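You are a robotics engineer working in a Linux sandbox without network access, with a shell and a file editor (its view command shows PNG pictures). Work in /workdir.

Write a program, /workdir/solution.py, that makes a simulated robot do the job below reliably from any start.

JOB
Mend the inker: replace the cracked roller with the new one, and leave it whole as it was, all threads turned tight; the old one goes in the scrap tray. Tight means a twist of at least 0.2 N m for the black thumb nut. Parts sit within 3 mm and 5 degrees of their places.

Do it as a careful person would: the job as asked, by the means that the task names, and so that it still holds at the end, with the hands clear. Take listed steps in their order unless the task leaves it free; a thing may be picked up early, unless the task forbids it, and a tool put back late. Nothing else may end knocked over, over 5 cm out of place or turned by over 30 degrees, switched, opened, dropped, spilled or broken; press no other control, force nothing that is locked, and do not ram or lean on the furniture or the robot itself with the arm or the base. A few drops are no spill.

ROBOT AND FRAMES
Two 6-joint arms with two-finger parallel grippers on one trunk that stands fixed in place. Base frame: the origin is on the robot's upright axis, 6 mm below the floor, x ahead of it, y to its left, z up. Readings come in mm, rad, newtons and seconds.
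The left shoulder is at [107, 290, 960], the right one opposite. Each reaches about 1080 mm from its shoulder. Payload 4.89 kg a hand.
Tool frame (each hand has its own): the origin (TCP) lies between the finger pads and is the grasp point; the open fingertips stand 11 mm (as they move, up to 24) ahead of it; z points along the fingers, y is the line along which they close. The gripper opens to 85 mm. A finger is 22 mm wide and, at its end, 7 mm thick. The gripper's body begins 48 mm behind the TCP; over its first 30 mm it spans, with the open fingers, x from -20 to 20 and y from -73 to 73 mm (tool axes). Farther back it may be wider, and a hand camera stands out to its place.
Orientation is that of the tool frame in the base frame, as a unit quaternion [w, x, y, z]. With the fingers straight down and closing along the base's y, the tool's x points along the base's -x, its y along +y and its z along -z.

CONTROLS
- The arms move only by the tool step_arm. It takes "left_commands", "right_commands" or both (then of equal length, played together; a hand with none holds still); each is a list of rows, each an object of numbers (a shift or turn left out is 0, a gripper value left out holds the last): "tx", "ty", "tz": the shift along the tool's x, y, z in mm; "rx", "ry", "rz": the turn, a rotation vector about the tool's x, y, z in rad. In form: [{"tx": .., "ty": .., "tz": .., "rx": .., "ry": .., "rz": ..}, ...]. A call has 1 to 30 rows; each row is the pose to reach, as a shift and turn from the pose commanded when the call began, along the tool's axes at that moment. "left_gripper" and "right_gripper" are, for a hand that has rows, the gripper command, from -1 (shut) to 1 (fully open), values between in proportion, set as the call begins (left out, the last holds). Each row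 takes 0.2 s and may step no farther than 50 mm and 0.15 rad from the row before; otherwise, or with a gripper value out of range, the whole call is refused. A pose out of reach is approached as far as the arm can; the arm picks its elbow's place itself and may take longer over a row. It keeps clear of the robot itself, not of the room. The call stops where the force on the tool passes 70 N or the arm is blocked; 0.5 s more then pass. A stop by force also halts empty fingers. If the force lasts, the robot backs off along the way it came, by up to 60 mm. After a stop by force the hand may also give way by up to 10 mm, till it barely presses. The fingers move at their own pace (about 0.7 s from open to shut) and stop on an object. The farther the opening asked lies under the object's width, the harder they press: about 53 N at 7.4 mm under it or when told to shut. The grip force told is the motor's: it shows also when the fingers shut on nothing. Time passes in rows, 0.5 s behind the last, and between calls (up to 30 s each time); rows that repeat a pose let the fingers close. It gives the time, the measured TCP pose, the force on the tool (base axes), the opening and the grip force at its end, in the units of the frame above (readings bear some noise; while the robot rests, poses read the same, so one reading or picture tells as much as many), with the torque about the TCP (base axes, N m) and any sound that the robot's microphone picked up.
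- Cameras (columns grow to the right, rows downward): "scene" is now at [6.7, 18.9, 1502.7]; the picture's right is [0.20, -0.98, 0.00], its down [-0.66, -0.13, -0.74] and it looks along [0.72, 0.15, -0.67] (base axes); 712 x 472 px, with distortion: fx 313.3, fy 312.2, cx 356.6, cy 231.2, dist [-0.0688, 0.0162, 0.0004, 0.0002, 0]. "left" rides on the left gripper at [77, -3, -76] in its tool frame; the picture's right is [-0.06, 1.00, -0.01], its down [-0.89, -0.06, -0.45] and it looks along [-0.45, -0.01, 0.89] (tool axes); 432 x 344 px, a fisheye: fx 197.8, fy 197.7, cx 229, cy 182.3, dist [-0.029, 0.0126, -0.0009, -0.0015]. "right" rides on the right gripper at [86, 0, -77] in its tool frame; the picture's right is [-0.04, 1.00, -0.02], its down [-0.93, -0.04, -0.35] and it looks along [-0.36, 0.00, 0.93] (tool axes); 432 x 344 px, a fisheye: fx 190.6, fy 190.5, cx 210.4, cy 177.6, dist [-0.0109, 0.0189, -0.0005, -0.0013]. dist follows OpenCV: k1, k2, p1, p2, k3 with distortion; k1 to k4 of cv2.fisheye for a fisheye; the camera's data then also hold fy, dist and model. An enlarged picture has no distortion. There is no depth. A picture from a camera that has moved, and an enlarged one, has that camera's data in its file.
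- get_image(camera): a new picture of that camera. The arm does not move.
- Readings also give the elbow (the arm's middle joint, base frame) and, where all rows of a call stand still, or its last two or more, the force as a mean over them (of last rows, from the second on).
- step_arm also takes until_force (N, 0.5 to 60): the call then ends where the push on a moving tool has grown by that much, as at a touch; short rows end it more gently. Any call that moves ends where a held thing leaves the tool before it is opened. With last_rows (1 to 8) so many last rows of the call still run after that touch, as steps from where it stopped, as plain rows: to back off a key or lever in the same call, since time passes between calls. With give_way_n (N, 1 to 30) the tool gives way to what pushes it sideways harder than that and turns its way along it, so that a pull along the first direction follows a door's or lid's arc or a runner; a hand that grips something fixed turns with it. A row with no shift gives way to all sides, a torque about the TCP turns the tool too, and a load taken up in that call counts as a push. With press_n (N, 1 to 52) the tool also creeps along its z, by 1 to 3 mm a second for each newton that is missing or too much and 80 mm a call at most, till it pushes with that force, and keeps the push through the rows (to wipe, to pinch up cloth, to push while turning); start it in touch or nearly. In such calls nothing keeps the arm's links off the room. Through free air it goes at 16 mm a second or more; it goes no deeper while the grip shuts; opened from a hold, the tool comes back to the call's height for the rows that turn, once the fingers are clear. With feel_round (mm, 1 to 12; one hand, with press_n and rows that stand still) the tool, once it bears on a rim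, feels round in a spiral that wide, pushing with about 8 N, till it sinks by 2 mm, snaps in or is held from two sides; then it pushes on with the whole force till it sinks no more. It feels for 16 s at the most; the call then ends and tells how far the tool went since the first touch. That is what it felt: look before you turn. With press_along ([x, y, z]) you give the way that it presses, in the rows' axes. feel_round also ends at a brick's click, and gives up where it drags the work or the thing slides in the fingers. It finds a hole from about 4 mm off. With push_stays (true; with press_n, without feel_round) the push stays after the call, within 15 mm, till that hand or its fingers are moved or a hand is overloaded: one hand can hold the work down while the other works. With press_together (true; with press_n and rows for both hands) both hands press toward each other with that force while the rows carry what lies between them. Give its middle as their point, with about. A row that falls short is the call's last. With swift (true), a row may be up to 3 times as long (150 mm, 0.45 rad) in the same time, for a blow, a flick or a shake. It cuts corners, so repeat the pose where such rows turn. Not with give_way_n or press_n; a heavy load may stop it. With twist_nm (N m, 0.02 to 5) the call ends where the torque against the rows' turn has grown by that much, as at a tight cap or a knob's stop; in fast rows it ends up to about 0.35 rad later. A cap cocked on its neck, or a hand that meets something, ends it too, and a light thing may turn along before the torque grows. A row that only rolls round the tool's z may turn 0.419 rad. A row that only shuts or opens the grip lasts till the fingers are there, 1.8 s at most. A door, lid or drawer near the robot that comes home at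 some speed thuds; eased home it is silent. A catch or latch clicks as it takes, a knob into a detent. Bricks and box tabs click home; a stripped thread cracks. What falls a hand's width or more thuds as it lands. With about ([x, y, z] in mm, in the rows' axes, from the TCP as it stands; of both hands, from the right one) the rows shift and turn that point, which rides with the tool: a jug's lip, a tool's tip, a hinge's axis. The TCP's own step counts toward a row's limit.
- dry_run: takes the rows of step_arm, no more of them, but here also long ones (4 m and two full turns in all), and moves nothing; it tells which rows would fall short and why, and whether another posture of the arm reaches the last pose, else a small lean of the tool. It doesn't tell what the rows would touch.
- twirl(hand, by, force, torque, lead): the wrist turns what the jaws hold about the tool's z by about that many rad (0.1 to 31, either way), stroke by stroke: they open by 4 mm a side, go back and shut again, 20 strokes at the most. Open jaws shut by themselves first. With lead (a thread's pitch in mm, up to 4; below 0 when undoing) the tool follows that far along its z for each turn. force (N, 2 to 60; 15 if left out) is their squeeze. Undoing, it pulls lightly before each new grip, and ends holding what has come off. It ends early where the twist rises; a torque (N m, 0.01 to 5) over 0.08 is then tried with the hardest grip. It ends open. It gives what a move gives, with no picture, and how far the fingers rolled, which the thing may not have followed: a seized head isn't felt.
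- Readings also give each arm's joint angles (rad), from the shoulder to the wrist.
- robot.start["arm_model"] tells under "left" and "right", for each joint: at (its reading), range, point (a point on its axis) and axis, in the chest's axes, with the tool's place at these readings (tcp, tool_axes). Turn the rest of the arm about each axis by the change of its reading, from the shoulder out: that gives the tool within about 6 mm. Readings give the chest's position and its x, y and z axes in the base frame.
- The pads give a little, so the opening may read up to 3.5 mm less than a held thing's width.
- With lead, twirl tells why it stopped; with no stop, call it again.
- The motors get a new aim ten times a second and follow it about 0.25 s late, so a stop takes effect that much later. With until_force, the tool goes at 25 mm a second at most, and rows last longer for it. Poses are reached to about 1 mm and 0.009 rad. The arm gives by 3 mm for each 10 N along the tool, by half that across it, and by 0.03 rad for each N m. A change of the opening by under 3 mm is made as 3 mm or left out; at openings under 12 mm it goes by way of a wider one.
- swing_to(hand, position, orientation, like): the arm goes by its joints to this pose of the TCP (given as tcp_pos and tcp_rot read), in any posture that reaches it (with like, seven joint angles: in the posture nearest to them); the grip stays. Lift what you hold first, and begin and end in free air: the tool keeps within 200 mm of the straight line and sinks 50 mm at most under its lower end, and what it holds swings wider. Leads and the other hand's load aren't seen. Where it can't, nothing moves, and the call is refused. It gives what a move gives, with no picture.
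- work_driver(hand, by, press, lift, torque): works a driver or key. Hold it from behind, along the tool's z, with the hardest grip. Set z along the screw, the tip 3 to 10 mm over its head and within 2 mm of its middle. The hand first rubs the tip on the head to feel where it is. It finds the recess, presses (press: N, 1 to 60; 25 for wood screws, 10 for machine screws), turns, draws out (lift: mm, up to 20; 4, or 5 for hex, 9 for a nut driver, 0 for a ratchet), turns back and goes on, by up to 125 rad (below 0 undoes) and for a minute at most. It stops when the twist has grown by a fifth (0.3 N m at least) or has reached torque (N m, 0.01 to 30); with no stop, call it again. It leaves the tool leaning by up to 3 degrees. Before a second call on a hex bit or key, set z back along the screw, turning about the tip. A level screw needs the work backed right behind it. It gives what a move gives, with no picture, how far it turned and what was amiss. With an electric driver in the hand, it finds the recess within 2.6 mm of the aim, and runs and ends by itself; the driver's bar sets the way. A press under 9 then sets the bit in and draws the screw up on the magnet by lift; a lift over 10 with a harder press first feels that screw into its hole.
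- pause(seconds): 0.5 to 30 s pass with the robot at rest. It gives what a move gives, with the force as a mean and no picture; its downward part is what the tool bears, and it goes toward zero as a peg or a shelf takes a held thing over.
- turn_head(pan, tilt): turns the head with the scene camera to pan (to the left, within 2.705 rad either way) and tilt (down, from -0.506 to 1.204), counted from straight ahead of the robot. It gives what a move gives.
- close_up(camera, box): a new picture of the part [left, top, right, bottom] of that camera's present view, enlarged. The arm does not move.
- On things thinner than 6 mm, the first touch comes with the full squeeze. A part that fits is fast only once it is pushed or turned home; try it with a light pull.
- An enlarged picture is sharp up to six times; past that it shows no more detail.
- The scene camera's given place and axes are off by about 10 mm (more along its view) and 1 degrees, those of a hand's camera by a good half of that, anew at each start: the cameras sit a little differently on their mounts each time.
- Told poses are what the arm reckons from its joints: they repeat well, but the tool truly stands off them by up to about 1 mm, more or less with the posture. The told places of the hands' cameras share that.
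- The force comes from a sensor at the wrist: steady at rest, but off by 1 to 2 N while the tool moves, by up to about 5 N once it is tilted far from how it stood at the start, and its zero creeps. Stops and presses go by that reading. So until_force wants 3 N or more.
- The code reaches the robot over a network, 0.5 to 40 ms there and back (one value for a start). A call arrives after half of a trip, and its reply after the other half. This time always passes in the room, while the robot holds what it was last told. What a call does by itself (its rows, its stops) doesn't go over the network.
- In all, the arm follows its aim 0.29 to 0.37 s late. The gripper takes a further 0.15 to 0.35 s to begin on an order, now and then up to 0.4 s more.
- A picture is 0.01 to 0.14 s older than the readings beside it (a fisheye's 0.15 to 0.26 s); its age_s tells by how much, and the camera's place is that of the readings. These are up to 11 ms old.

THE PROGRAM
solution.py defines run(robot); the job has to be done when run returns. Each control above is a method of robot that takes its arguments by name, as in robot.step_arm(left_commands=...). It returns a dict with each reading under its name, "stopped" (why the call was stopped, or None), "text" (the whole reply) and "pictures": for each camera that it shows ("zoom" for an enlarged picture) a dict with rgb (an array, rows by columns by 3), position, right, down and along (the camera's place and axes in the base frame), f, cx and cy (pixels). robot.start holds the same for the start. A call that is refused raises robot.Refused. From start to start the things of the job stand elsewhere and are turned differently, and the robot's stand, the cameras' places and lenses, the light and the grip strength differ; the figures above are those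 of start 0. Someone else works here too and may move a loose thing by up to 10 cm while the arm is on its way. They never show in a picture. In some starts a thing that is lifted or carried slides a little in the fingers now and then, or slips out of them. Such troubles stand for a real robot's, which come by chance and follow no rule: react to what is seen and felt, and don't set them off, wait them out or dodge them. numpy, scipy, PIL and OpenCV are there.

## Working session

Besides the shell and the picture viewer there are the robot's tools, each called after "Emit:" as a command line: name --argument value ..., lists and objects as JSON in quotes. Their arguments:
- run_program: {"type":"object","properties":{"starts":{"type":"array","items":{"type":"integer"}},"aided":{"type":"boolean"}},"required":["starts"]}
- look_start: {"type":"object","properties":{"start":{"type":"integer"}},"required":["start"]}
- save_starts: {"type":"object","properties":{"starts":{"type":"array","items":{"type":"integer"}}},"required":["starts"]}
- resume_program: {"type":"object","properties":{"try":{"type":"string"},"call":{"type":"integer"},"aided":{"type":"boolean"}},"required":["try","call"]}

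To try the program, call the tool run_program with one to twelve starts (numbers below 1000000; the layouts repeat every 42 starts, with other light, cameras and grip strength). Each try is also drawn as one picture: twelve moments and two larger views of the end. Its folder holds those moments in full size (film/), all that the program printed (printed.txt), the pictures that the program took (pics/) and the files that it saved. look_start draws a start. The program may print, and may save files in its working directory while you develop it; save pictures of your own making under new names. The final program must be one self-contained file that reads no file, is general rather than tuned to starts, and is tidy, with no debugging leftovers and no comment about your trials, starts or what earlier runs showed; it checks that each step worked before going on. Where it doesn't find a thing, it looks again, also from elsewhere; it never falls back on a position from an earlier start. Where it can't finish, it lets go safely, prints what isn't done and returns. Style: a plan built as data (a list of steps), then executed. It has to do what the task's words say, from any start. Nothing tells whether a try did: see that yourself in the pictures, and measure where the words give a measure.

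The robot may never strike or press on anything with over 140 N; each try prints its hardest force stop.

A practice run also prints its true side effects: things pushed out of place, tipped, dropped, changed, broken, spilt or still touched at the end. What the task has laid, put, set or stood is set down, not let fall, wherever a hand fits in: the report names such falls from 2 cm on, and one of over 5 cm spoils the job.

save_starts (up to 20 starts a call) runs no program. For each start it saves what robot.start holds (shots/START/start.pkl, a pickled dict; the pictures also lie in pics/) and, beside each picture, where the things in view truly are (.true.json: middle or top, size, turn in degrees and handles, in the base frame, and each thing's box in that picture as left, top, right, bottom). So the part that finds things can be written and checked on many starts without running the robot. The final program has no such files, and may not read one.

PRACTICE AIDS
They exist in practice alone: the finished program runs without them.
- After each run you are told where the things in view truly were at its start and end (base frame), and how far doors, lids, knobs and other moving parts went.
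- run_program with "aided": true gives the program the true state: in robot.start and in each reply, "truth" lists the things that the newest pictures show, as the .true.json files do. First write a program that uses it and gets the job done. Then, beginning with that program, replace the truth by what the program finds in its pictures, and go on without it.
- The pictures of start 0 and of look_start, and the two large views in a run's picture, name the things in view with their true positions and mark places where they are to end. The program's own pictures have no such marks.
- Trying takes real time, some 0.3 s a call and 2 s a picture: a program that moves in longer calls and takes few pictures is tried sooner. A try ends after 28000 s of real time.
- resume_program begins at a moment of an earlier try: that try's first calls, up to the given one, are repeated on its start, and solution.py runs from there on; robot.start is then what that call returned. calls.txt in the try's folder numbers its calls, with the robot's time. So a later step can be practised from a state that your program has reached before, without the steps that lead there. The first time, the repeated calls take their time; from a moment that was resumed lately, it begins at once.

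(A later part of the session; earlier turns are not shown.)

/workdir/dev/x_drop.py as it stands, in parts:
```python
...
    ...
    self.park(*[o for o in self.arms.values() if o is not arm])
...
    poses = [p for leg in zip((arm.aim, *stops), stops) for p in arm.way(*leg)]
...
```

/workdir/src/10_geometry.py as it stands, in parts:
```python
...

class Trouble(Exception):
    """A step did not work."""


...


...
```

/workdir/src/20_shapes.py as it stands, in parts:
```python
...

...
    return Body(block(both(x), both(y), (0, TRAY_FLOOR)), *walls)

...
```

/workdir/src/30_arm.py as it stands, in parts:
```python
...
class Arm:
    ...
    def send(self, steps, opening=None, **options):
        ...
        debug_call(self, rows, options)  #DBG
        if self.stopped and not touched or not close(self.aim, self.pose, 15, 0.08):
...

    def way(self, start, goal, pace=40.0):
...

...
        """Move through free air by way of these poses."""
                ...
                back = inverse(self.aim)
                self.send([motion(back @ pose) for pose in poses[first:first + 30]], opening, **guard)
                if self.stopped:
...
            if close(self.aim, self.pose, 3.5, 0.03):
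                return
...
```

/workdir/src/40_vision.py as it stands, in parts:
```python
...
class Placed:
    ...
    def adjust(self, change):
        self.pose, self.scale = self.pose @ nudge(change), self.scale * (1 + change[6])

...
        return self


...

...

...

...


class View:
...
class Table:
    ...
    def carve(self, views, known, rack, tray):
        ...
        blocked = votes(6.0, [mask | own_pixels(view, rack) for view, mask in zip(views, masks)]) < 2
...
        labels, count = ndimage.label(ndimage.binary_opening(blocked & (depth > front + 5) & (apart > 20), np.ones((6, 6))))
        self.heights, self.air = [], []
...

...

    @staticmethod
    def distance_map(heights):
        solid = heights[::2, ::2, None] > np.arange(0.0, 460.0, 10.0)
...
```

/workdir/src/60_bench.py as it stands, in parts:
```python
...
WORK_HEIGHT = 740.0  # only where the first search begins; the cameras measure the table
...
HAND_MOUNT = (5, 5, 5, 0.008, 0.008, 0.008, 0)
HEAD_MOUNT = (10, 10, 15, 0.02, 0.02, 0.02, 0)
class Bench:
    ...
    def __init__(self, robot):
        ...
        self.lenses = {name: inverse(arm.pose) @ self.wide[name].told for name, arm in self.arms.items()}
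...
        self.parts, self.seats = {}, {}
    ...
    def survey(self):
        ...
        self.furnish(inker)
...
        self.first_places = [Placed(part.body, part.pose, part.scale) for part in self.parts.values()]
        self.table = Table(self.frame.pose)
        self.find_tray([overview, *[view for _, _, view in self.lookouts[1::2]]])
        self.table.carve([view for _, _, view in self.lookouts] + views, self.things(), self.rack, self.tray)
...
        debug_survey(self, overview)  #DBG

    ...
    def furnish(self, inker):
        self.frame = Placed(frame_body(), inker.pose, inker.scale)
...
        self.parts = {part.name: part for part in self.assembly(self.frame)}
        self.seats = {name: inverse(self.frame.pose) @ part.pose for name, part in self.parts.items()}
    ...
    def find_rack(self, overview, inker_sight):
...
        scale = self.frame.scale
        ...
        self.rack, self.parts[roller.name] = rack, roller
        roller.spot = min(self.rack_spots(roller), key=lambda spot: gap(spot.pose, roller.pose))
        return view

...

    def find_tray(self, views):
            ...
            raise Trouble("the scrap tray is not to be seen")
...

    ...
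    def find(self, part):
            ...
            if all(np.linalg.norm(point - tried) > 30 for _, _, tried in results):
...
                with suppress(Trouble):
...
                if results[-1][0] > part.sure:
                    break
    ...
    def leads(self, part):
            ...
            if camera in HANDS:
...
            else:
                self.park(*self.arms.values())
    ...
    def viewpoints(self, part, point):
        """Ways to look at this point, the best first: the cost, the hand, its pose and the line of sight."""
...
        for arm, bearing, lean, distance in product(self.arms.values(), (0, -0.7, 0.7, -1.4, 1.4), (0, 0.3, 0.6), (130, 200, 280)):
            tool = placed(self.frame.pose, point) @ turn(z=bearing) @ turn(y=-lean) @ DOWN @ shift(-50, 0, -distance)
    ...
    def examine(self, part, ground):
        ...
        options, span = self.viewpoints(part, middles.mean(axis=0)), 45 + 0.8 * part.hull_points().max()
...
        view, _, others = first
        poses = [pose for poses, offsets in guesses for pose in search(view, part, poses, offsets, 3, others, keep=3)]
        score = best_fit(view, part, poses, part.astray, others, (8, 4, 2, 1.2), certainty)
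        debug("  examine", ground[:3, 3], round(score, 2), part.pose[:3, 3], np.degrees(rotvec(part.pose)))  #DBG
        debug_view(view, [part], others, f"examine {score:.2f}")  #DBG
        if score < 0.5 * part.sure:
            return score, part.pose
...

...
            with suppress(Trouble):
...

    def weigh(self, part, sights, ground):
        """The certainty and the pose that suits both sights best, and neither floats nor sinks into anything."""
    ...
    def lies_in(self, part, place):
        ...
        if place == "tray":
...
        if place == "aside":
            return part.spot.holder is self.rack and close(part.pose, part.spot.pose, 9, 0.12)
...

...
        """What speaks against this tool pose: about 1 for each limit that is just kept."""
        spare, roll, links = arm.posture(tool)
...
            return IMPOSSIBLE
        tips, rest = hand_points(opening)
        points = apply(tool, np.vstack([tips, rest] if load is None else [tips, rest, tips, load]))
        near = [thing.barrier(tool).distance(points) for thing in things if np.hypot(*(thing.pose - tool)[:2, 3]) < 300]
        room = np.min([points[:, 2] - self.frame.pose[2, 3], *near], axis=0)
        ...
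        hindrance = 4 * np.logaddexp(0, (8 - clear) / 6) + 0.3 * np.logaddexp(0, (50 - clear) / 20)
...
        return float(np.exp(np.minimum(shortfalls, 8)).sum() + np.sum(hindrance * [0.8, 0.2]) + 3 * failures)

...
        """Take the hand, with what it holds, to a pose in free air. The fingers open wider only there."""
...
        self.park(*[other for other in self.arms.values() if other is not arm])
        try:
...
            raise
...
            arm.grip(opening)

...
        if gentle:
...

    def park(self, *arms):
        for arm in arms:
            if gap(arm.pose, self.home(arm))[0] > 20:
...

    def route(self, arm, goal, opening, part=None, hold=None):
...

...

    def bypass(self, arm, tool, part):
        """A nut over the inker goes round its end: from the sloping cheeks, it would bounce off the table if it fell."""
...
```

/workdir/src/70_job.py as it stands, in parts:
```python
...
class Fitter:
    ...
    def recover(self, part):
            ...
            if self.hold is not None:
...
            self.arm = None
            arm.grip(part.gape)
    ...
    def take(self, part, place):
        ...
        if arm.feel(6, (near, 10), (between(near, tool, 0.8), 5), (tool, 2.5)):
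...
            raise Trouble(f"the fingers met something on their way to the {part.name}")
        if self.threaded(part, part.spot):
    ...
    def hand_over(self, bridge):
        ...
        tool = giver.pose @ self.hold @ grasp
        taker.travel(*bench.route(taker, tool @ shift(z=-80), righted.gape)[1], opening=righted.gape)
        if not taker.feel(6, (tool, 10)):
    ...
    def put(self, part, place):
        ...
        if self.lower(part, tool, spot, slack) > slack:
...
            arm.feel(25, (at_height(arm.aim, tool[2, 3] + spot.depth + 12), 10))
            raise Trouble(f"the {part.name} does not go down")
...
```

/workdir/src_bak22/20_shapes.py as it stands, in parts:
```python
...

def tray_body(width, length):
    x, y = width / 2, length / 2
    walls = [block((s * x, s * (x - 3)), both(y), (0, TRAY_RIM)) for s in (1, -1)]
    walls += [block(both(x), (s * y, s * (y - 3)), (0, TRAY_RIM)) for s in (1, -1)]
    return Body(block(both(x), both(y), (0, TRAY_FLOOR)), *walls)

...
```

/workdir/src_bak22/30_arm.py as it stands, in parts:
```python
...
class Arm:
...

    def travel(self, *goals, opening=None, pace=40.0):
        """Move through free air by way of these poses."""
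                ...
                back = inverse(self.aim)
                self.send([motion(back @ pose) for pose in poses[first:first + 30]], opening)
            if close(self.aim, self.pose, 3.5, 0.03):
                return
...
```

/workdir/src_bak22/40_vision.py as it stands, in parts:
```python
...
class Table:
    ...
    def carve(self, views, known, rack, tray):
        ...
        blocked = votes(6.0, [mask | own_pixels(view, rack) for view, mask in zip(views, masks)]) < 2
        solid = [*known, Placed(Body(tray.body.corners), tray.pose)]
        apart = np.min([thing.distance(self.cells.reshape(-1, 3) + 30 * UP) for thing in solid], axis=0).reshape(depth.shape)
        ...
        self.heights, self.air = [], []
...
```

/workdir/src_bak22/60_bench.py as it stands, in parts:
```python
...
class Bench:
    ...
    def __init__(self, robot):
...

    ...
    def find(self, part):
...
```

```bash
cd /workdir && cat dev/ed.py && cat > /tmp/e.py <<'E'
exec(open('/workdir/dev/ed.py').read())
sub('10','''class Trouble(Exception):
    """A step did not work."""
''','''class Trouble(Exception):
    """A step did not work."""


class Bump(Trouble):
    """A hand met something in what was taken for free air."""
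''')
# arm
sub('30','''        if self.stopped and not touched or not close(self.aim, self.pose, 15, 0.08):
            self.aim = self.pose
            raise Trouble(f"the {self.name} arm {self.stopped or 'fell short of its aim'}")
''','''        if self.stopped and not touched or not close(self.aim, self.pose, 15, 0.08):
            self.aim, reason = self.pose, self.stopped or "fell short of its aim"
            raise (Bump if "force" in reason else Trouble)(f"the {self.name} arm {reason}")
''')
sub('30','''    def travel(self, *goals, opening=None, pace=40.0):''','''    def travel(self, *goals, opening=None, pace=40.0, **guard):''')
sub('30','''for pose in poses[first:first + 30]], opening)
            if close(self.aim''','''for pose in poses[first:first + 30]], opening, **guard)
                if self.stopped:
                    raise Bump(f"the {self.name} hand touched something on its way")
            if close(self.aim''')
# tray
sub('20','''def tray_body(width, length):
    x, y = width / 2, length / 2
    walls = [block((s * x, s * (x - 3)), both(y), (0, TRAY_RIM)) for s in (1, -1)]
    walls += [block(both(x), (s * y, s * (y - 3)), (0, TRAY_RIM)) for s in (1, -1)]
''','''def tray_body(width, length, padding=0.0):
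    x, y = width / 2 + padding, length / 2 + padding
    walls = [block((s * x, s * (width / 2 - 3)), both(y), (0, TRAY_RIM)) for s in (1, -1)]
    walls += [block(both(x), (s * y, s * (length / 2 - 3)), (0, TRAY_RIM)) for s in (1, -1)]
''')
sub('40','''        self.pose, self.scale = self.pose @ nudge(change), self.scale * (1 + change[6])

''','''        self.pose, self.scale = self.pose @ nudge(change), self.scale * (1 + change[6])

    def barrier(self, tool):
        """What a hand at this pose has to keep out of."""
        return self


class Tray(Placed):
    """The scrap tray. Its walls are thin, so a hand is kept out of all that lies beyond them."""

    def __init__(self, pose, width, length):
        super().__init__(tray_body(width, length), pose)
        self.size = np.array([width, length])
        self.filled, self.padded = Placed(Body(self.body.corners), pose), Placed(tray_body(width, length, 80), pose)

    def is_under(self, pose):
        return bool(np.all(np.abs(inverse(self.pose) @ pose)[:2, 3] < self.size / 2))

    def barrier(self, tool):
        return self.padded if self.is_under(tool) else self.filled

''')
sub('40','''        solid = [*known, Placed(Body(tray.body.corners), tray.pose)]
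        apart = np.min([thing.distance(self.cells.reshape(-1, 3) + 30 * UP) for thing in solid], axis=0).reshape(depth.shape)
''','''        above = self.cells.reshape(-1, 3) + 30 * UP
        apart = np.min([thing.distance(above) for thing in (*known, tray.filled)], axis=0).reshape(depth.shape)
''')
sub('40','''    @staticmethod
    def distance_map(heights):''','''    def mark(self, point, radius, height):
        """Take note of a thing that stands round this point."""
        taken = np.linalg.norm((self.cells - point)[..., :2], axis=2) < radius
        self.bare = self.bare & ~taken
        self.heights = [np.maximum(heights, height * taken) for heights in self.heights]
        self.air = [self.distance_map(heights) for heights in self.heights]

    @staticmethod
    def distance_map(heights):''')
# bench
sub('60','''        self.tray, self.tray_size = Placed(tray_body(width, length), pose), np.array([width, length])''','''        self.tray = Tray(pose, width, length)''')
sub('60','''            x, y, z = np.abs(inverse(self.tray.pose) @ part.pose)[:3, 3]
            return x < self.tray_size[0] / 2 and y < self.tray_size[1] / 2 and z < TRAY_FLOOR + part.foot + 8
''','''            return self.tray.is_under(part.pose) and (part.pose - self.tray.pose)[2, 3] < TRAY_FLOOR + part.foot + 8
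''')
sub('60','''        self.find_rack(overview, (closer, [inker], []))
''','''        rack_view = self.find_rack(overview, (closer, [inker], []))
''')
sub('60','''self.things(), self.rack, self.tray)
        debug_survey''','''self.things(), self.rack, self.tray)
        self.check_rack(rack_view)
        debug_survey''')
sub('60','''"""The rack is searched for round the blue roller that it carries."""''','''"""The rack is searched for round the blue roller that it carries; gives a close view of it."""''')
sub('60','''key=lambda spot: gap(spot.pose, roller.pose))
''','''key=lambda spot: gap(spot.pose, roller.pose))
        return view

    def check_rack(self, view):
        """The grain of the rack's floor runs across it; edges that don't belong to a thing that stands there."""
        rack = self.rack
        floor = block(np.arange(-150, 151), np.arange(-60, 61), (8,)).reshape(301, 121, 3)
        pixels = view.project(apply(rack.matrix, floor))
        walls = Placed(Body(*rack.body.solids[1:], *[post(10, (8, 14)) + [x, 0, 0] for x in both(146)]), rack.pose, rack.scale)
        hidden = sample(covered(view, [walls, *self.parts.values()], 6).astype(np.float32), pixels) > 0
        slope = cv2.Sobel(cv2.GaussianBlur(sample(view.tone, pixels), (0, 0), 1.5), -1, 1, 0, scale=1 / 8)
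        edges = floor[(np.abs(slope).max(axis=2) > 0.04) & ~ndimage.binary_dilation(hidden, iterations=3)]
        debug("rack edges", len(edges))  #DBG
        if len(edges) > 80:
            foot = edges[edges[:, 0] < edges[:, 0].min() + 50].mean(axis=0)
            self.table.mark(apply(rack.matrix, foot.clip(max=RACK_SEATS[-1])), 28, 115)
''')
sub('60','''        self.frame = self.rack = self.tray = self.table = None''','''        self.frame = self.hood = self.rack = self.tray = self.table = None''')
sub('60','''        self.frame = Placed(frame_body(), inker.pose, inker.scale)
''','''        self.frame = Placed(frame_body(), inker.pose, inker.scale)
        self.hood = Placed(Body(block(both(35), both(112), (0, 200))), inker.pose, inker.scale)  # passing hands keep out of it
''')
sub('60','''        options, things = [], self.things(part)
        for arm, bearing, lean, distance in''','''        options, things = [], self.things(part) + [Placed(self.hood.body, self.hood.pose, 1.08 * self.hood.scale)]
        for arm, bearing, lean, distance in''')
cut('60','''        if not options:
            return 0.0, ground
''','''    def weigh(''','''        first, arm, line = self.look_from(options, part, np.vstack([m + block(both(span), both(span), both(20)) for m in middles]))
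        view, _, others = first
        poses = [pose for poses, offsets in guesses for pose in search(view, part, poses, offsets, 3, others, keep=3)]
        score = best_fit(view, part, poses, part.astray, others, (8, 4, 2, 1.2), certainty)
        debug("  examine", ground[:3, 3], round(score, 2), part.pose[:3, 3], np.degrees(rotvec(part.pose)))  #DBG
        debug_view(view, [part], others, f"examine {score:.2f}")  #DBG
        if score < 0.5 * part.sure:
            return score, part.pose
        options.sort(key=lambda option: option[0] + (option[1] is not arm) + 25 * max(option[3] @ line, 0.75))
        return self.weigh(part, [first, self.look_from(options, part, part.extent(part.pose, 25))[0]], ground)

    def look_from(self, viewpoints, part, points):
        """A sight of the part from the first of these viewpoints that a hand gets to, with that hand and the line of sight."""
        for _, arm, tool, line in viewpoints[:20]:
            with suppress(Trouble):
                self.go(arm, tool, 85, limit=20)
                return (self.look(arm.name, points), [part], self.fingers(arm) + self.things(part)), arm, line
        raise Trouble("no camera gets there")

''')
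sub('60','''                results.append((*self.examine(copy(part), placed(last, point)), point))
''','''                results.append((0.0, last, point))
                with suppress(Trouble):
                    results[-1] = (*self.examine(copy(part), placed(last, point)), point)
''')
sub('60','''                self.go(self.arms[camera], tool, 85)
''','''                self.go(self.arms[camera], tool, 85, limit=np.inf)
''')
cut('60','''    def crowding(''','''        tips, rest = hand_points(opening)''','''    def crowding(self, arm, tool, opening, things, load=None, roll_limit=ROLL_LIMIT):
        """What speaks against this tool pose: about 1 for each limit that is just kept."""
        spare, roll, links = arm.posture(tool)
        if spare < 3 or abs(roll) > roll_limit:
            return IMPOSSIBLE
''')
sub('60','''near = [thing.distance(points) for''','''near = [thing.barrier(tool).distance(points) for''')
sub('60','''        failures = sum(close(tool, pose, 6, 0.1) for pose in self.blocked)''','''        failures = sum(close(tool, *place) for place in self.blocked)''')
cut('60','''    def go(self''','''    def bypass(''','''    def go(self, arm, goal, opening=None, part=None, hold=None, limit=500):
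        """Take the hand, with what it holds, to a pose in free air. The fingers open wider only there."""
        narrower = opening if opening is not None and opening < arm.opening + 4 else None
        cost, stops = self.route(arm, goal, arm.opening if narrower is None else narrower, part, hold)
        if cost > limit:
            self.blocked.append((goal, 25, 0.3))
            raise Trouble(f"the {arm.name} hand finds no way")
        self.park(*[other for other in self.arms.values() if other is not arm])
        try:
            self.follow(arm, stops, narrower)
        except Bump:
            self.blocked.append((goal, 25, 0.7))
            if self.hood.distance(arm.pose[None, :3, 3])[0] > 60:
                self.table.mark(arm.pose[:3, 3], 25, min((arm.pose - self.frame.pose)[2, 3] - 15, LOW))
            raise
        if opening and narrower is None:
            arm.grip(opening)

    def follow(self, arm, stops, opening):
        """Go by these stops; if they end low over the table, that stretch is gone gently, feeling for a touch."""
        level, swift, gentle = self.frame.pose[2, 3] + LOW, [arm.aim, *stops], []
        while swift and swift[-1][2, 3] < level:
            gentle.insert(0, swift.pop())
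        if swift and gentle:
            swift += [pose for pose in arm.way(swift[-1], gentle[0], 10) if pose[2, 3] > level][-1:]
        if swift[1:]:
            arm.travel(*swift[1:], opening=opening)
        if gentle:
            arm.travel(*gentle[not swift:], opening=opening, until_force=8)

    def park(self, *arms):
        for arm in arms:
            if gap(arm.pose, self.home(arm))[0] > 20:
                arm.travel(*self.route(arm, self.home(arm), arm.opening)[1])

    def route(self, arm, goal, opening, part=None, hold=None):
        """Up, across and down, no higher than is needed. Gives what speaks against the way across and down, and the stops."""
        if close(arm.aim, goal, 25, 0.3):
            return 0.0, [goal]
        load, things, routes = apply(hold, part.hull_points()) if part else np.zeros((0, 3)), self.things(part), []

        def worst(poses, things):
            return max(self.crowding(arm, pose, opening, things, load, ROLL_LIMIT + 0.1) for pose in poses)

        for height in (0, 120, 180, 250, 290, 340, 380):
            level = self.frame.pose[2, 3] + height
            up, down = (arm.within_reach(at_height(p, level)) if p[2, 3] < level else p for p in (arm.aim, goal))
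            stops = [up, *self.bypass(arm, up, part), *self.bypass(arm, down, part)[::-1], down]
            across = worst([raised(p, -6) for leg in zip(stops, stops[1:]) for p in arm.way(*leg, 20)], [*things, self.hood])
            rising, sinking = worst(arm.way(arm.aim, up), things), worst(arm.way(goal, down), things)
            routes.append((across + max(rising, sinking) + height / 300, max(across, sinking), stops))
            if across < 0.2:
                break
        _, cost, stops = min(routes, key=lambda r: r[0])
        debug("  route", np.array([r[0] for r in routes]), round(cost, 1))  #DBG
        return cost, [p for p in stops if p is not arm.aim and p is not goal] + [goal]

''')
sub('60','''HAND_MOUNT = (''','''LOW = 150.0  # below this height over the table, a hand may meet a small thing that the cameras missed
HAND_MOUNT = (''')
# job
sub('70','''            bench.blocked.append(tool)
            raise Trouble(f"the fingers met''','''            bench.blocked.append((tool, 25, 0.7) if part.stray else (tool, 6, 0.1))
            raise Trouble(f"the fingers met''')
sub('70','''            bench.blocked.append(tool)
            arm.feel(25''','''            bench.blocked.append((tool, 6, 0.1))
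            arm.feel(25''')
sub('70','''*bench.route(taker, tool @ shift(z=-80), righted.gape), opening''','''*bench.route(taker, tool @ shift(z=-80), righted.gape)[1], opening''')
sub('70','''                part.pose, self.hold = placed(part.spot.pose, arm.pose[:3, 3]), None
''','''                below = at_height(arm.pose, self.bench.frame.pose[2, 3])
                part.pose, self.hold = placed(part.spot.pose, below[:3, 3]), None
''')
E
python3 /tmp/e.py && sed -i "s/b.tray_size))/b.tray.size))/; s/, b.tray_size)/, b.tray.size)/g; s/b.tray = Placed(tray_body(\*st\['tray'\]\[1\]), st\['tray'\]\[0\]); b.tray_size = st\['tray'\]\[1\]/b.tray = Tray(st['tray'][0], *st['tray'][1])/" dev/dbg.py && grep -n tray_size dev/dbg.py src/*; sed -i 's/def _go(self, arm, goal, opening=None, part=None, hold=None):/def _go(self, arm, goal, opening=None, part=None, hold=None, limit=500):/; s/return _old_go(self, arm, goal, opening, part, hold)/return _old_go(self, arm, goal, opening, part, hold, limit)/; s/stops = self.route(arm, goal, arm.opening, part, hold)/stops = self.route(arm, goal, arm.opening, part, hold)[1]/' dev/x_drop.py; dev/build.sh; python3 -c "
import pickle; s=pickle.load(open('shots/0/start.pkl','rb')); print(s['arm_model']['left']['range'])"
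```

```text
def sub(path, old, new, n=1):
    path=__import__('glob').glob(f'/workdir/src/{path}*')[0] if path[0].isdigit() else path
    s=open(path).read(); assert s.count(old)==n,(path,old,s.count(old)); open(path,'w').write(s.replace(old,new))
def cut(path, start, end, new):
    path=__import__('glob').glob(f'/workdir/src/{path}*')[0] if path[0].isdigit() else path
    s=open(path).read(); assert s.count(start)==1,(start,s.count(start)); a=s.index(start); b=s.index(end,a+1) if end else len(s); open(path,'w').write(s[:a]+new+s[b:])
2035 solution.py
[[-2.96706, 2.96706], [-1.65806, 1.95477], [0.0, 0.0], [0.03491, 2.86234], [-1.15192, 4.76475], [-2.96706, 2.96706], [-3.05433, 3.05433]]
```

```bash
cd /workdir && cat > dev/plan2.py <<'E'
exec(open('/workdir/dev/lib.py').read())
def debug(*a): pass
from multiprocessing import Pool
best=pickle.load(open('/tmp/rackviews.pkl','rb'))
def one(s):
    r,n=best[s]; v=load_view(r+'/v%03d.pkl'%n); b=load_state(r+'/s00.pkl'); v.mount.pose=b.mounts['scene'].pose
    h0=b.table.heights[0].clip(0).sum(); b.check_rack(v); out=[f'{s}'+('*' if b.table.heights[0].clip(0).sum()!=h0 else '')]
    for a in b.arms.values(): a.aim=a.pose=b.home(a)
    for name,place in PLAN:
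        part=b.parts[name]; cost,arm,grasp,spin=choose_way(b,part,place)
        if arm is None: out.append('NONE'); break
        for a in b.arms.values():
            if a is not arm: a.aim=a.pose=b.home(a)
        tool=part.pose@spin@grasp
        c1,_=b.route(arm,arm.within_reach(part.approach(tool)[0]),part.gape)
        arm.aim=arm.within_reach(raised(tool,part.spot.depth+18 if part.spot.holder else 32)); hold=inverse(grasp)
        c,spot,spin=choose_spin(b,arm,part,grasp,b.spots(part,place),roll=arm.posture(arm.aim)[1])
        tool=spot.pose@spin@grasp
        c2,_=b.route(arm,arm.within_reach(raised(tool,spot.depth+20)),2*part.half,part,hold)
        part.spot=spot; part.settle(spot.pose); arm.aim=arm.within_reach(part.approach(tool)[0])
        out.append(f'{arm.name[0]}{cost:.0f}'+(f'/{max(c1,c2):.0f}' if max(c1,c2)>4 else '')+(str((inverse(b.frame.pose)@spot.pose)[:2,3].round()) if s==34 and place=='aside' else ''))
    return ' '.join(out)
if __name__=='__main__':
    S=[int(a) for a in sys.argv[1:]] or sorted(best)
    with Pool(6) as p:
        for l in p.imap(one,S): print(l)
E
OMP_NUM_THREADS=1 python3 dev/plan2.py
```

```text
1 l1 r1 r1 r0 r1 l2 r4 r1 r0 r0 l1 r1
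2 l1 r1 r1 r0 r1 l2 r2 r1 r0 r0 l1 r1
3 r1 r1 r1 r1 r1 l2 r3 r1 r1 r0 r1 r1
4 l1 r1 l1 l0 r1 l3 r2 r1 l0 l1 l1 r1
5 l1 r1 r1 r0 r1 l2 r2 r0 r0 r0 l1 r1
6 l1 r1 r1 r0 r1 l2 r2 r0 r0 r0 l1 r1
7 l1 r1 l1 r0 r1 l2 r3 r1 r0 l0 l1 r1
8 l1 r1 r1 r0 r1 l2 r2 r1 r0 r0 l1 r1
9 l1 r1 l1 l0 r1 l13 r2 r0 l0 l0 l1 r1
10 l1 r1 r1 r0 r1 l2 r3 r1 r0 r0 l1 r1
11 r1 r1 r1 r0 r1 l2 r2 r1 r0 r0 r1 r1
13 l1 l1 l1 l0 l1 l2 r2 l1 l0 l0 l1 l1
14 l1 l1 l1 l0 l1 l4 r2 l1 l0 l0 l1 l1
15 l1 r1 l1 l0 r1 l2 r2 r0 l0 l0 l1 r1
16 l1 r1 l1 l0 l1 l2 r5 l1 l0 l0 l1 r1
17 l1 r1 r1 r0 r1 l2 r2 r1 r0 r0 l1 r1
18 l1 r11 l2 r1 r1 l3 r12 r1 r1 l2 l1 r9
19 r1 r1 r1 r0 r1 l2 r3 r1 r0 r0 r1 r1
20 l1 r1 l1 l0 r1 l2 r2 r0 l0 l0 l1 r1
21 l1 r1 r1 r0 r1 l2 r2 r1 r0 r0 l1 r1
22 l1 l1 l1 l0 l1 l2 l2 l0 l0 l0 l1 l1
23 l1 l1 l1 l0 l1 l2 r2 l1 l0 l0 l1 l1
24 l1 r1 r1 r0 r1 l2 r2 r1 r0 r0 l1 r1
25 l1 r1 r1 r0 r1 l2 r2 r0 r0 r0 l1 r1
26 r1 r1 r1 r0 r1 l2 r2 r1 r0 r0 r1 r1
27 l1 r1 r1 r0 r1 l2 r2 r0 r0 r0 l1 r1
28 l1 r1 l1 r1 r1 l2 r4 r1 r1 l0 l1 r1
29 l1 r1 r1 l0 r1 l2 r2 r0 l0 r0 l1 r1
30 l1 r6 r2 r1 r1 l2 r5 r1 r1 r0 l1 r5
34* r1[-120.   60.] r1[-120.  -60.] r1[-195.    0.] r1[  73. -301.] r4[-120.  195.] l2 r2 r0 r1 r0 r1 r1
35 l3 r1 r1 r0 r1 l15 r2 r1 r0 r1 l2 r1
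36 l7 r4 l5 r1 r1 l31/7 r8 r1 r1 l4 l7 r2
38 l1 l5 l1 l1 r1 l2 r2 r1 l1 l0 l1 l5
```

```bash
cd /workdir && dev/build.sh && rm -rf src_bak22 && cp -r src src_bak23
```

```text
2035 solution.py
```

Emit:
run_program --starts '[84,54,73,74,75,76,78,79,81,82,83,51]' --aided true

```text
start 84: the program ran to its end; ended at 837 s after 433 calls; force stops 0; side effects: none; picture: runs/023_start84/film.png
truly, at the start (base frame, mm): cream rider roller middle [771.0, 194.0, 885.0], turned -78.0 degrees; copper roller middle [771.0, 194.0, 855.0], turned -78.0 degrees; new roller middle [819.0, -101.0, 780.0], turned -79.0 degrees; aluminium bridge middle [771.0, 194.0, 903.0], turned -78.0 degrees; black thumb nut middle [753.0, 277.0, 920.0], turned -78.0 degrees; black thumb nut middle [788.0, 111.0, 920.0], turned -78.0 degrees; cracked roller middle [771.0, 194.0, 817.0], turned -78.0 degrees; scrap tray inside top [738.0, 490.0, 750.0], turned -60.0 degrees
truly, at the end (base frame, mm): cream rider roller middle [770.0, 193.0, 885.0], turned -78.0 degrees; copper roller middle [770.0, 194.0, 854.0], turned -78.0 degrees; new roller middle [771.0, 194.0, 817.0], turned -78.0 degrees; aluminium bridge middle [771.0, 194.0, 903.0], turned -78.0 degrees; black thumb nut middle [753.0, 277.0, 920.0], turned 75.0 degrees; black thumb nut middle [788.0, 111.0, 920.0], turned 94.0 degrees; cracked roller middle [736.0, 488.0, 771.0], turned -60.0 degrees; scrap tray inside top [738.0, 490.0, 750.0], turned -60.0 degrees
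The inker is mended.

start 54: the program ran to its end; ended at 905 s after 450 calls; force stops 0; side effects: none; picture: runs/023_start54/film.png
truly, at the start (base frame, mm): cream rider roller middle [806.0, 9.0, 883.0], turned -102.0 degrees; copper roller middle [806.0, 9.0, 851.0], turned -102.0 degrees; new roller middle [731.0, -281.0, 770.0], turned -102.0 degrees; aluminium bridge middle [806.0, 9.0, 903.0], turned -102.0 degrees; black thumb nut middle [825.0, 99.0, 921.0], turned -102.0 degrees; black thumb nut middle [787.0, -80.0, 921.0], turned -102.0 degrees; cracked roller middle [806.0, 9.0, 810.0], turned -102.0 degrees; scrap tray inside top [903.0, 285.0, 738.0], turned -96.0 degrees
truly, at the end (base frame, mm): cream rider roller middle [807.0, 8.0, 883.0], turned -102.0 degrees; copper roller middle [806.0, 10.0, 850.0], turned -102.0 degrees; new roller middle [806.0, 10.0, 810.0], turned -102.0 degrees; aluminium bridge middle [807.0, 10.0, 903.0], turned -102.0 degrees; black thumb nut middle [825.0, 99.0, 921.0], turned 7.0 degrees; black thumb nut middle [787.0, -80.0, 921.0], turned 15.0 degrees; cracked roller middle [903.0, 284.0, 760.0], turned -97.0 degrees; scrap tray inside top [903.0, 285.0, 738.0], turned -96.0 degrees
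The inker is mended.

start 73: the program ran to its end; ended at 971 s after 451 calls; force stops 0; side effects: none; picture: runs/023_start73/film.png
truly, at the start (base frame, mm): cream rider roller middle [856.0, 158.0, 897.0], turned -84.0 degrees; copper roller middle [855.0, 158.0, 864.0], turned -84.0 degrees; new roller middle [872.0, -142.0, 784.0], turned -84.0 degrees; aluminium bridge middle [856.0, 158.0, 917.0], turned -84.0 degrees; black thumb nut middle [847.0, 249.0, 935.0], turned -84.0 degrees; black thumb nut middle [865.0, 67.0, 935.0], turned -84.0 degrees; cracked roller middle [855.0, 158.0, 824.0], turned -84.0 degrees; scrap tray inside top [860.0, 485.0, 752.0], turned -67.0 degrees
truly, at the end (base frame, mm): cream rider roller middle [855.0, 157.0, 897.0], turned -84.0 degrees; copper roller middle [856.0, 159.0, 864.0], turned -84.0 degrees; new roller middle [855.0, 158.0, 824.0], turned -84.0 degrees; aluminium bridge middle [856.0, 158.0, 917.0], turned -84.0 degrees; black thumb nut middle [847.0, 249.0, 935.0], turned 131.0 degrees; black thumb nut middle [865.0, 67.0, 935.0], turned 176.0 degrees; cracked roller middle [860.0, 487.0, 774.0], turned -66.0 degrees; scrap tray inside top [860.0, 485.0, 752.0], turned -67.0 degrees
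The inker is mended.

start 74: the program ran to its end; ended at 919 s after 464 calls; force stops 0; side effects: none; picture: runs/023_start74/film.png
truly, at the start (base frame, mm): cream rider roller middle [800.0, 29.0, 882.0], turned -89.0 degrees; copper roller middle [800.0, 29.0, 849.0], turned -89.0 degrees; new roller middle [791.0, -271.0, 769.0], turned -89.0 degrees; aluminium bridge middle [800.0, 29.0, 902.0], turned -89.0 degrees; black thumb nut middle [799.0, 121.0, 920.0], turned -89.0 degrees; black thumb nut middle [801.0, -62.0, 920.0], turned -89.0 degrees; cracked roller middle [800.0, 29.0, 809.0], turned -89.0 degrees; scrap tray inside top [850.0, 329.0, 737.0], turned -97.0 degrees
truly, at the end (base frame, mm): cream rider roller middle [800.0, 28.0, 882.0], turned -89.0 degrees; copper roller middle [799.0, 30.0, 849.0], turned -89.0 degrees; new roller middle [800.0, 30.0, 809.0], turned -89.0 degrees; aluminium bridge middle [800.0, 29.0, 902.0], turned -89.0 degrees; black thumb nut middle [799.0, 121.0, 920.0], turned 98.0 degrees; black thumb nut middle [801.0, -62.0, 920.0], turned 35.0 degrees; cracked roller middle [851.0, 331.0, 759.0], turned -98.0 degrees; scrap tray inside top [850.0, 329.0, 737.0], turned -97.0 degrees; steel pile corner middle [676.0, -529.0, 868.0], turned 170.0 degrees
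Mishap: the fingers missed the left nut.
The inker is mended.

start 75: the program ran to its end; ended at 959 s after 499 calls; force stops 0; side effects: none; picture: runs/023_start75/film.png
truly, at the start (base frame, mm): cream rider roller middle [799.0, 86.0, 877.0], turned -85.0 degrees; copper roller middle [799.0, 86.0, 846.0], turned -85.0 degrees; new roller middle [819.0, -214.0, 767.0], turned -85.0 degrees; aluminium bridge middle [799.0, 86.0, 897.0], turned -85.0 degrees; black thumb nut middle [791.0, 175.0, 914.0], turned -85.0 degrees; black thumb nut middle [808.0, -4.0, 914.0], turned -85.0 degrees; cracked roller middle [799.0, 86.0, 806.0], turned -85.0 degrees; scrap tray inside top [819.0, 368.0, 736.0], turned -87.0 degrees; spray bottle middle [607.0, 318.0, 866.0], turned 75.0 degrees
truly, at the end (base frame, mm): cream rider roller middle [800.0, 85.0, 877.0], turned -85.0 degrees; copper roller middle [800.0, 86.0, 845.0], turned -85.0 degrees; new roller middle [799.0, 86.0, 806.0], turned -85.0 degrees; aluminium bridge middle [800.0, 86.0, 897.0], turned -85.0 degrees; black thumb nut middle [791.0, 175.0, 914.0], turned -89.0 degrees; black thumb nut middle [808.0, -4.0, 914.0], turned -159.0 degrees; cracked roller middle [820.0, 367.0, 757.0], turned -85.0 degrees; scrap tray inside top [819.0, 368.0, 736.0], turned -87.0 degrees
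Mishap: the right arm stopped in row 6 (right hand): the held thing left the tool; the commanded pose is now the measured one.
The inker is mended.

start 76: the program ran to its end; ended at 668 s after 289 calls; force stops 0; side effects: iu nut0 on the floor; picture: runs/023_start76/film.png
truly, at the start (base frame, mm): cream rider roller middle [805.0, -100.0, 888.0], turned -92.0 degrees; copper roller middle [805.0, -100.0, 853.0], turned -92.0 degrees; new roller middle [789.0, -400.0, 769.0], turned -92.0 degrees; aluminium bridge middle [805.0, -100.0, 909.0], turned -92.0 degrees; black thumb nut middle [808.0, -4.0, 928.0], turned -92.0 degrees; black thumb nut middle [802.0, -197.0, 928.0], turned -92.0 degrees; cracked roller middle [805.0, -100.0, 810.0], turned -92.0 degrees; scrap tray inside top [866.0, 205.0, 735.0], turned -97.0 degrees
truly, at the end (base frame, mm): cream rider roller middle [805.0, -100.0, 888.0], turned -92.0 degrees; copper roller middle [805.0, -100.0, 853.0], turned -92.0 degrees; new roller middle [789.0, -400.0, 769.0], turned -92.0 degrees; aluminium bridge middle [805.0, -100.0, 909.0], turned -92.0 degrees; black thumb nut middle [802.0, -197.0, 928.0], turned -92.0 degrees; cracked roller middle [805.0, -100.0, 810.0], turned -92.0 degrees; scrap tray inside top [866.0, 205.0, 735.0], turned -97.0 degrees
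Mishap: the right arm stopped in row 7 (right hand): the held thing left the tool; the commanded pose is now the measured one.
Mishap: the left nut is not to be found.
Mishap: the left nut is not to be found.
Mishap: the left nut is not to be found.
Mishap: the left nut is not to be found.
Mishap: the left nut is not to be found.
Mishap: the left nut is not to be found.
Mishap: the left nut is not to be found.
Stopped: the left nut could not be moved. Not done: left nut to aside; right nut to aside; bridge to aside; cream roller to aside; copper roller to aside; cracked roller to tray; new roller to inker; copper roller to inker; cream roller to inker; bridge to inker; left nut to inker; right nut to inker

start 78: the program ran to its end; ended at 778 s after 369 calls; force stops 0; side effects: none; picture: runs/023_start78/film.png
truly, at the start (base frame, mm): cream rider roller middle [829.0, -83.0, 881.0], turned -103.0 degrees; copper roller middle [829.0, -83.0, 849.0], turned -103.0 degrees; new roller middle [754.0, -373.0, 773.0], turned -103.0 degrees; aluminium bridge middle [829.0, -83.0, 899.0], turned -103.0 degrees; black thumb nut middle [848.0, 3.0, 916.0], turned -103.0 degrees; black thumb nut middle [810.0, -168.0, 916.0], turned -103.0 degrees; cracked roller middle [829.0, -83.0, 811.0], turned -103.0 degrees; scrap tray inside top [927.0, 189.0, 742.0], turned -97.0 degrees; spray bottle middle [562.0, -533.0, 873.0], turned -105.0 degrees; tall can with yellow ink middle [692.0, 32.0, 814.0], turned -77.0 degrees
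truly, at the end (base frame, mm): cream rider roller middle [608.0, -340.0, 773.0], turned -103.0 degrees; copper roller middle [677.0, -356.0, 773.0], turned -103.0 degrees; new roller middle [754.0, -373.0, 773.0], turned -103.0 degrees; aluminium bridge middle [713.0, 236.0, 748.0], turned -103.0 degrees; black thumb nut middle [689.0, -159.0, 745.0], turned -139.0 degrees; black thumb nut middle [609.0, -171.0, 745.0], turned 95.0 degrees; cracked roller middle [830.0, -83.0, 810.0], turned -103.0 degrees; scrap tray inside top [927.0, 189.0, 742.0], turned -97.0 degrees; spray bottle middle [562.0, -533.0, 873.0], turned -104.0 degrees
Mishap: the right arm stopped in row 4 (right hand): the arm was blocked (forearm on something outside); the commanded pose is now the measured one.
Mishap: the right arm stopped in row 5 (right hand): the arm was blocked (forearm on something outside); the commanded pose is now the measured one.
Mishap: the right arm stopped in row 5 (right hand): the arm was blocked (forearm on something outside); the commanded pose is now the measured one.
Mishap: the right arm stopped in row 5 (right hand): the arm was blocked (forearm on something outside); the commanded pose is now the measured one.
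Mishap: the right arm stopped in row 5 (right hand): the arm was blocked (forearm on something outside); the commanded pose is now the measured one.
Mishap: the right arm stopped in row 5 (right hand): the arm was blocked (forearm on something outside); the commanded pose is now the measured one.
Mishap: the right arm stopped in row 5 (right hand): the arm was blocked (forearm on something outside); the commanded pose is now the measured one.
Mishap: the right arm stopped in row 5 (right hand): the arm was blocked (forearm on something outside); the commanded pose is now the measured one.
Stopped: the copper roller could not be moved. Not done: copper roller to aside; cracked roller to tray; new roller to inker; copper roller to inker; cream roller to inker; bridge to inker; left nut to inker; right nut to inker

start 79: the program ran to its end; ended at 933 s after 478 calls; force stops 0; side effects: none; picture: runs/023_start79/film.png
truly, at the start (base frame, mm): cream rider roller middle [838.0, -236.0, 893.0], turned -102.0 degrees; copper roller middle [838.0, -236.0, 861.0], turned -102.0 degrees; new roller middle [764.0, -527.0, 784.0], turned -102.0 degrees; aluminium bridge middle [838.0, -236.0, 912.0], turned -102.0 degrees; black thumb nut middle [856.0, -150.0, 929.0], turned -102.0 degrees; black thumb nut middle [821.0, -322.0, 929.0], turned -102.0 degrees; cracked roller middle [838.0, -236.0, 822.0], turned -102.0 degrees; scrap tray inside top [947.0, 33.0, 753.0], turned -104.0 degrees
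truly, at the end (base frame, mm): cream rider roller middle [838.0, -235.0, 892.0], turned -102.0 degrees; copper roller middle [839.0, -236.0, 861.0], turned -102.0 degrees; new roller middle [838.0, -236.0, 822.0], turned -102.0 degrees; aluminium bridge middle [838.0, -237.0, 912.0], turned -102.0 degrees; black thumb nut middle [856.0, -150.0, 929.0], turned -22.0 degrees; black thumb nut middle [821.0, -322.0, 929.0], turned -9.0 degrees; cracked roller middle [946.0, 30.0, 775.0], turned -102.0 degrees; scrap tray inside top [947.0, 33.0, 753.0], turned -104.0 degrees
The inker is mended.

start 81: the program ran to its end; ended at 914 s after 465 calls; force stops 0; side effects: none; picture: runs/023_start81/film.png
truly, at the start (base frame, mm): cream rider roller middle [798.0, 7.0, 885.0], turned -81.0 degrees; copper roller middle [798.0, 7.0, 854.0], turned -81.0 degrees; new roller middle [830.0, -292.0, 778.0], turned -81.0 degrees; aluminium bridge middle [798.0, 7.0, 904.0], turned -81.0 degrees; black thumb nut middle [784.0, 93.0, 921.0], turned -81.0 degrees; black thumb nut middle [812.0, -80.0, 921.0], turned -81.0 degrees; cracked roller middle [798.0, 7.0, 815.0], turned -81.0 degrees; scrap tray inside top [787.0, 290.0, 747.0], turned -82.0 degrees
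truly, at the end (base frame, mm): cream rider roller middle [798.0, 7.0, 885.0], turned -81.0 degrees; copper roller middle [798.0, 7.0, 854.0], turned -81.0 degrees; new roller middle [797.0, 7.0, 815.0], turned -81.0 degrees; aluminium bridge middle [799.0, 6.0, 904.0], turned -81.0 degrees; black thumb nut middle [784.0, 93.0, 921.0], turned 0.0 degrees; black thumb nut middle [812.0, -80.0, 921.0], turned -60.0 degrees; cracked roller middle [785.0, 294.0, 768.0], turned -81.0 degrees; scrap tray inside top [787.0, 290.0, 747.0], turned -82.0 degrees
The inker is mended.

start 82: the program ran to its end; ended at 842 s after 434 calls; force stops 0; side effects: none; picture: runs/023_start82/film.png
truly, at the start (base frame, mm): cream rider roller middle [809.0, -91.0, 873.0], turned -93.0 degrees; copper roller middle [809.0, -91.0, 844.0], turned -93.0 degrees; new roller middle [780.0, -390.0, 771.0], turned -93.0 degrees; aluminium bridge middle [809.0, -91.0, 891.0], turned -93.0 degrees; black thumb nut middle [813.0, -8.0, 908.0], turned -93.0 degrees; black thumb nut middle [804.0, -175.0, 908.0], turned -93.0 degrees; cracked roller middle [809.0, -91.0, 807.0], turned -93.0 degrees; scrap tray inside top [836.0, 200.0, 741.0], turned -99.0 degrees
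truly, at the end (base frame, mm): cream rider roller middle [809.0, -91.0, 873.0], turned -93.0 degrees; copper roller middle [808.0, -91.0, 843.0], turned -93.0 degrees; new roller middle [810.0, -91.0, 806.0], turned -93.0 degrees; aluminium bridge middle [809.0, -92.0, 891.0], turned -93.0 degrees; black thumb nut middle [813.0, -8.0, 908.0], turned 54.0 degrees; black thumb nut middle [804.0, -175.0, 908.0], turned -40.0 degrees; cracked roller middle [837.0, 199.0, 762.0], turned -99.0 degrees; scrap tray inside top [836.0, 200.0, 741.0], turned -99.0 degrees
The inker is mended.

start 83: the program ran to its end; ended at 1940 s after 826 calls; force stops 0; side effects: none; picture: runs/023_start83/film.png
truly, at the start (base frame, mm): cream rider roller middle [819.0, 0.0, 887.0], turned -94.0 degrees; copper roller middle [819.0, 0.0, 857.0], turned -94.0 degrees; new roller middle [789.0, -298.0, 782.0], turned -94.0 degrees; aluminium bridge middle [819.0, 0.0, 905.0], turned -94.0 degrees; black thumb nut middle [824.0, 85.0, 922.0], turned -94.0 degrees; black thumb nut middle [813.0, -85.0, 922.0], turned -94.0 degrees; cracked roller middle [819.0, 0.0, 819.0], turned -94.0 degrees; scrap tray inside top [860.0, 318.0, 752.0], turned -99.0 degrees
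truly, at the end (base frame, mm): cream rider roller middle [54.0, -189.0, 59.0], turned -12.0 degrees; copper roller middle [818.0, 0.0, 857.0], turned -94.0 degrees; new roller middle [818.0, 0.0, 819.0], turned -94.0 degrees; aluminium bridge middle [625.0, 13.0, 758.0], turned -94.0 degrees; black thumb nut middle [702.0, 53.0, 756.0], turned 175.0 degrees; black thumb nut middle [696.0, -36.0, 756.0], turned -161.0 degrees; cracked roller middle [861.0, 320.0, 773.0], turned -98.0 degrees; scrap tray inside top [860.0, 318.0, 752.0], turned -99.0 degrees
Mishap: the right arm stopped in row 12 (right hand): the held thing left the tool; the commanded pose is now the measured one.
Mishap: the cream roller is not to be found.
Mishap: the cream roller is not to be found.
Mishap: the cream roller is not to be found.
Mishap: the cream roller is not to be found.
Mishap: the cream roller is not to be found.
Mishap: the cream roller is not to be found.
Mishap: the cream roller is not to be found.
Stopped: the cream roller could not be moved. Not done: cream roller to inker; bridge to inker; left nut to inker; right nut to inker

start 51: the program ran to its end; ended at 857 s after 437 calls; force stops 0; side effects: none; picture: runs/023_start51/film.png
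truly, at the start (base frame, mm): cream rider roller middle [799.0, 28.0, 878.0], turned -103.0 degrees; copper roller middle [799.0, 28.0, 847.0], turned -103.0 degrees; new roller middle [719.0, -262.0, 770.0], turned -103.0 degrees; aluminium bridge middle [799.0, 28.0, 897.0], turned -103.0 degrees; black thumb nut middle [820.0, 114.0, 915.0], turned -103.0 degrees; black thumb nut middle [779.0, -58.0, 915.0], turned -103.0 degrees; cracked roller middle [799.0, 28.0, 808.0], turned -103.0 degrees; scrap tray inside top [884.0, 316.0, 739.0], turned -97.0 degrees; oil can middle [553.0, -454.0, 827.0], turned 174.0 degrees
truly, at the end (base frame, mm): cream rider roller middle [799.0, 27.0, 878.0], turned -103.0 degrees; copper roller middle [800.0, 27.0, 847.0], turned -103.0 degrees; new roller middle [799.0, 28.0, 808.0], turned -103.0 degrees; aluminium bridge middle [799.0, 28.0, 897.0], turned -103.0 degrees; black thumb nut middle [820.0, 114.0, 915.0], turned 98.0 degrees; black thumb nut middle [779.0, -58.0, 915.0], turned 37.0 degrees; cracked roller middle [886.0, 319.0, 760.0], turned -96.0 degrees; scrap tray inside top [884.0, 316.0, 739.0], turned -96.0 degrees
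The inker is mended.
```

```bash
cd /workdir && python3 dev/drops.py | grep 023_ | sed -e 's/  */ /g'; for s in 76 83 75; do SKIP=zzz W=150 dev/ev.sh 023_start$s 'MISHAP.*left the tool' 3 0 | head -3; done; SKIP=zzz W=170 dev/ev.sh 023_start74 'MISHAP' 5 0;  SKIP=zzz W=170 dev/ev.sh 023_start78 'MISHAP' 9 6
```

```text
cream roller inker NAT 023_start83 [ -89. -167. 250.] LOST
nut aside NAT 023_start76 [-51. 71. 380.] LOST
nut inker NAT 023_start75 [-121. -15. 58.] [-117. -13. 8.] yaw -41.0 tilt 0
 pull 2.7000000000000455 [-0.2 -0.1 -0.1]
 #92 182.8 r 4 {'until_force': 25} [808.5 -3.6 975.1] err [0.13 0.08 0.09] 0.001 F [ 0. 0. -0.8] M [-0.01 0.02 -0.03] w 29.6 67.8 
 #93 185.1 r 21 {} [ 756.4 -27.2 1109.6] err [ 69.56 9.33 225.01] 0.608 F [-0.7 0.4 1.1] M [-0.06 -0.09 0. ] w 0.0 52.0 stopped in row 7 (right hand):
 #266 549.8 r 1 {'gripper': -1.0} [ 641.7 -289.2 791.6] err [-1.07 -0.86 1.01] 0.005 F [ 0.9 -0.4 1. ] M [0.11 0.14 0.02] w 25.9 41.1 
 #267 551.9 r 6 {'until_force': 25} [ 641.5 -289. 819.2] err [-0.87 -0.46 0.81] 0.001 F [ 1.5 -0.4 -0.9] M [ 0.05 0.21 -0.01] w 25.9 41.4 
 #268 555.0 r 20 {} [ 718.6 -160.9 997.8] err [ -99.8 -160.96 56.95] 0.008 F [ 1.9 -0.1 0.1] M [0.03 0.26 0. ] w 0.0 33.7 stopped in row 12 (right han
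 #393 780.7 r 10 {'until_force': 6} [679.6 59.4 757.8] err [0.01 0.52 1.37] 0.009 F [ 0. -0.8 -0.8] M [ 0.15 -0.01 0. ] w 42.9 0.1 
 #394 782.7 r 1 {'gripper': -1.0} [679.6 59.4 757.6] err [0.01 0.52 1.17] 0.009 F [-0.2 -0.5 -0.8] M [ 0.11 -0.03 0.01] w 27.7 46.2 
 #395 784.6 r 6 {'until_force': 25} [679.8 59.3 789.5] err [0.35 0.35 0.78] 0.004 F [-0.6 -0.1 -0.5] M [ 0.04 -0.1 -0.01] w 0.0 36.9 stopped in row 6 
 #306 627.0 l 16 {'gripper': 0.03} [681.1 87.3 885.2] err [ 2.05 -1.11 -0.98] 0.005 F [-0.2 2.1 0.8] M [-0.29 -0.01 0.02] w 44.1 0.0 
 #307 630.9 l 4 {'until_force': 8, 'gripper': 0.03} [680.8 87.2 809.4] err [ 1.75 -1.21 -0.72] 0.005 F [0. 1.2 1.1] M [-0.16 0. 0.01] w 44.1 0.0 
 confirm left nut 0.65 [ 0.09 -0.1 0.15 0. 0. 0.12] [679.14 88.31 740.22] truth [679.0, 88.0, 740.0] yaw -24.0 tilt 0
 #310 635.2 l 10 {'until_force': 6} [680.5 87.6 757.7] err [ 2.58 -1.56 -1.19] 0.006 F [-0.2 1.3 0.8] M [-0.19 -0.02 0.03] w 44.1 0.1 
 #311 637.2 l 1 {'gripper': -1.0} [680.5 87.6 757.8] err [ 2.58 -1.56 -1.09] 0.004 F [-0.5 1.9 1. ] M [-0.27 -0.07 0.01] w 0.0 66.2 
MISHAP 311 the fingers missed the left nut
 choice 0.93 ('right', ([-0. , 0. , 8.12, -0. , -0. , -1.57]), ([0., 8., 0.]))
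 #341 701.5 r 20 {} [832.1 -81.5 911.7] err [-0.75 1.44 -0.25] 0.005 F [-0.6 -0.3 0. ] M [ 0.06 -0.08 0.01] w 43.2 0.1 
 #342 702.8 r 1 {'gripper': 0.19} [832.1 -81.5 911.8] err [-0.75 1.44 -0.15] 0.005 F [-0.5 -0.4 0.2] M [ 0.09 -0.06 0.01] w 51.5 0.1 
 confirm copper roller 0.71 [ 0.14 0.33 0.57 -0.11 0. -0.17] [829.24 -81.8 849.32] truth [829.0, -83.0, 849.0] yaw -13.0 tilt 6
 #345 707.4 r 10 {'until_force': 6} [830.1 -81.5 857.3] err [-0.77 1.55 -0.16] 0.004 F [0.3 0. 0.2] M [0.02 0.05 0.02] w 51.1 0.0 
 #346 709.6 r 1 {'gripper': -1.0} [830.2 -81.7 857.5] err [-0.67 1.35 0.04] 0.004 F [ 1.1 -0.5 -0.3] M [0.01 0.14 0.03] w 34.6 78.3 
 #347 713.7 r 11 {'until_force': 25} [830.3 -81.9 932.2] err [-0.47 0.91 -0.78] 0.001 F [-0.2 0.5 -2.5] M [-0.05 -0.02 0.01] w 34.6 78.4 
 #348 718.1 r 16 {} [ 677.7 -355.2 893.1] err [-0.66 1.18 -0.3 ] 0.004 F [-0.4 -0.5 -1.7] M [ 0.1 -0.05 0.02] w 34.6 78.2 
 #349 722.8 r 4 {'until_force': 8} [ 683.2 -353.8 839.4] err [ 4.84 2.58 29.77] 0.016 F [-0.3 -0.2 -2. ] M [ 0.06 -0.04 0. ] w 34.6 78.0 stopped in row 4 (right hand): th
MISHAP 349 the right arm stopped in row 4 (right hand): the arm was blocked (forearm on something outside); the commanded pose is now the measured one
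 #351 728.1 r 5 {'until_force': 8} [ 684.6 -355.1 841.3] err [ 6.24 1.28 31.67] 0.024 F [-0.3 0. -2.4] M [ 0.01 -0.05 -0.01] w 34.6 77.9 stopped in row 5 (right hand): th
MISHAP 351 the right arm stopped in row 5 (right hand): the arm was blocked (forearm on something outside); the commanded pose is now the measured one
 #353 733.4 r 5 {'until_force': 8} [ 683.4 -354.7 841.8] err [ 5.04 1.68 32.17] 0.024 F [-1.3 -1. -2.9] M [ 0.16 -0.19 0.01] w 34.6 78.3 stopped in row 5 (right hand): th
MISHAP 353 the right arm stopped in row 5 (right hand): the arm was blocked (forearm on something outside); the commanded pose is now the measured one
 #355 738.7 r 5 {'until_force': 8} [ 684.2 -355.7 839.5] err [ 5.84 0.68 29.87] 0.016 F [-0.4 -0.3 -2. ] M [ 0.06 -0.05 0.01] w 34.6 78.2 stopped in row 5 (right hand): t
MISHAP 355 the right arm stopped in row 5 (right hand): the arm was blocked (forearm on something outside); the commanded pose is now the measured one
```

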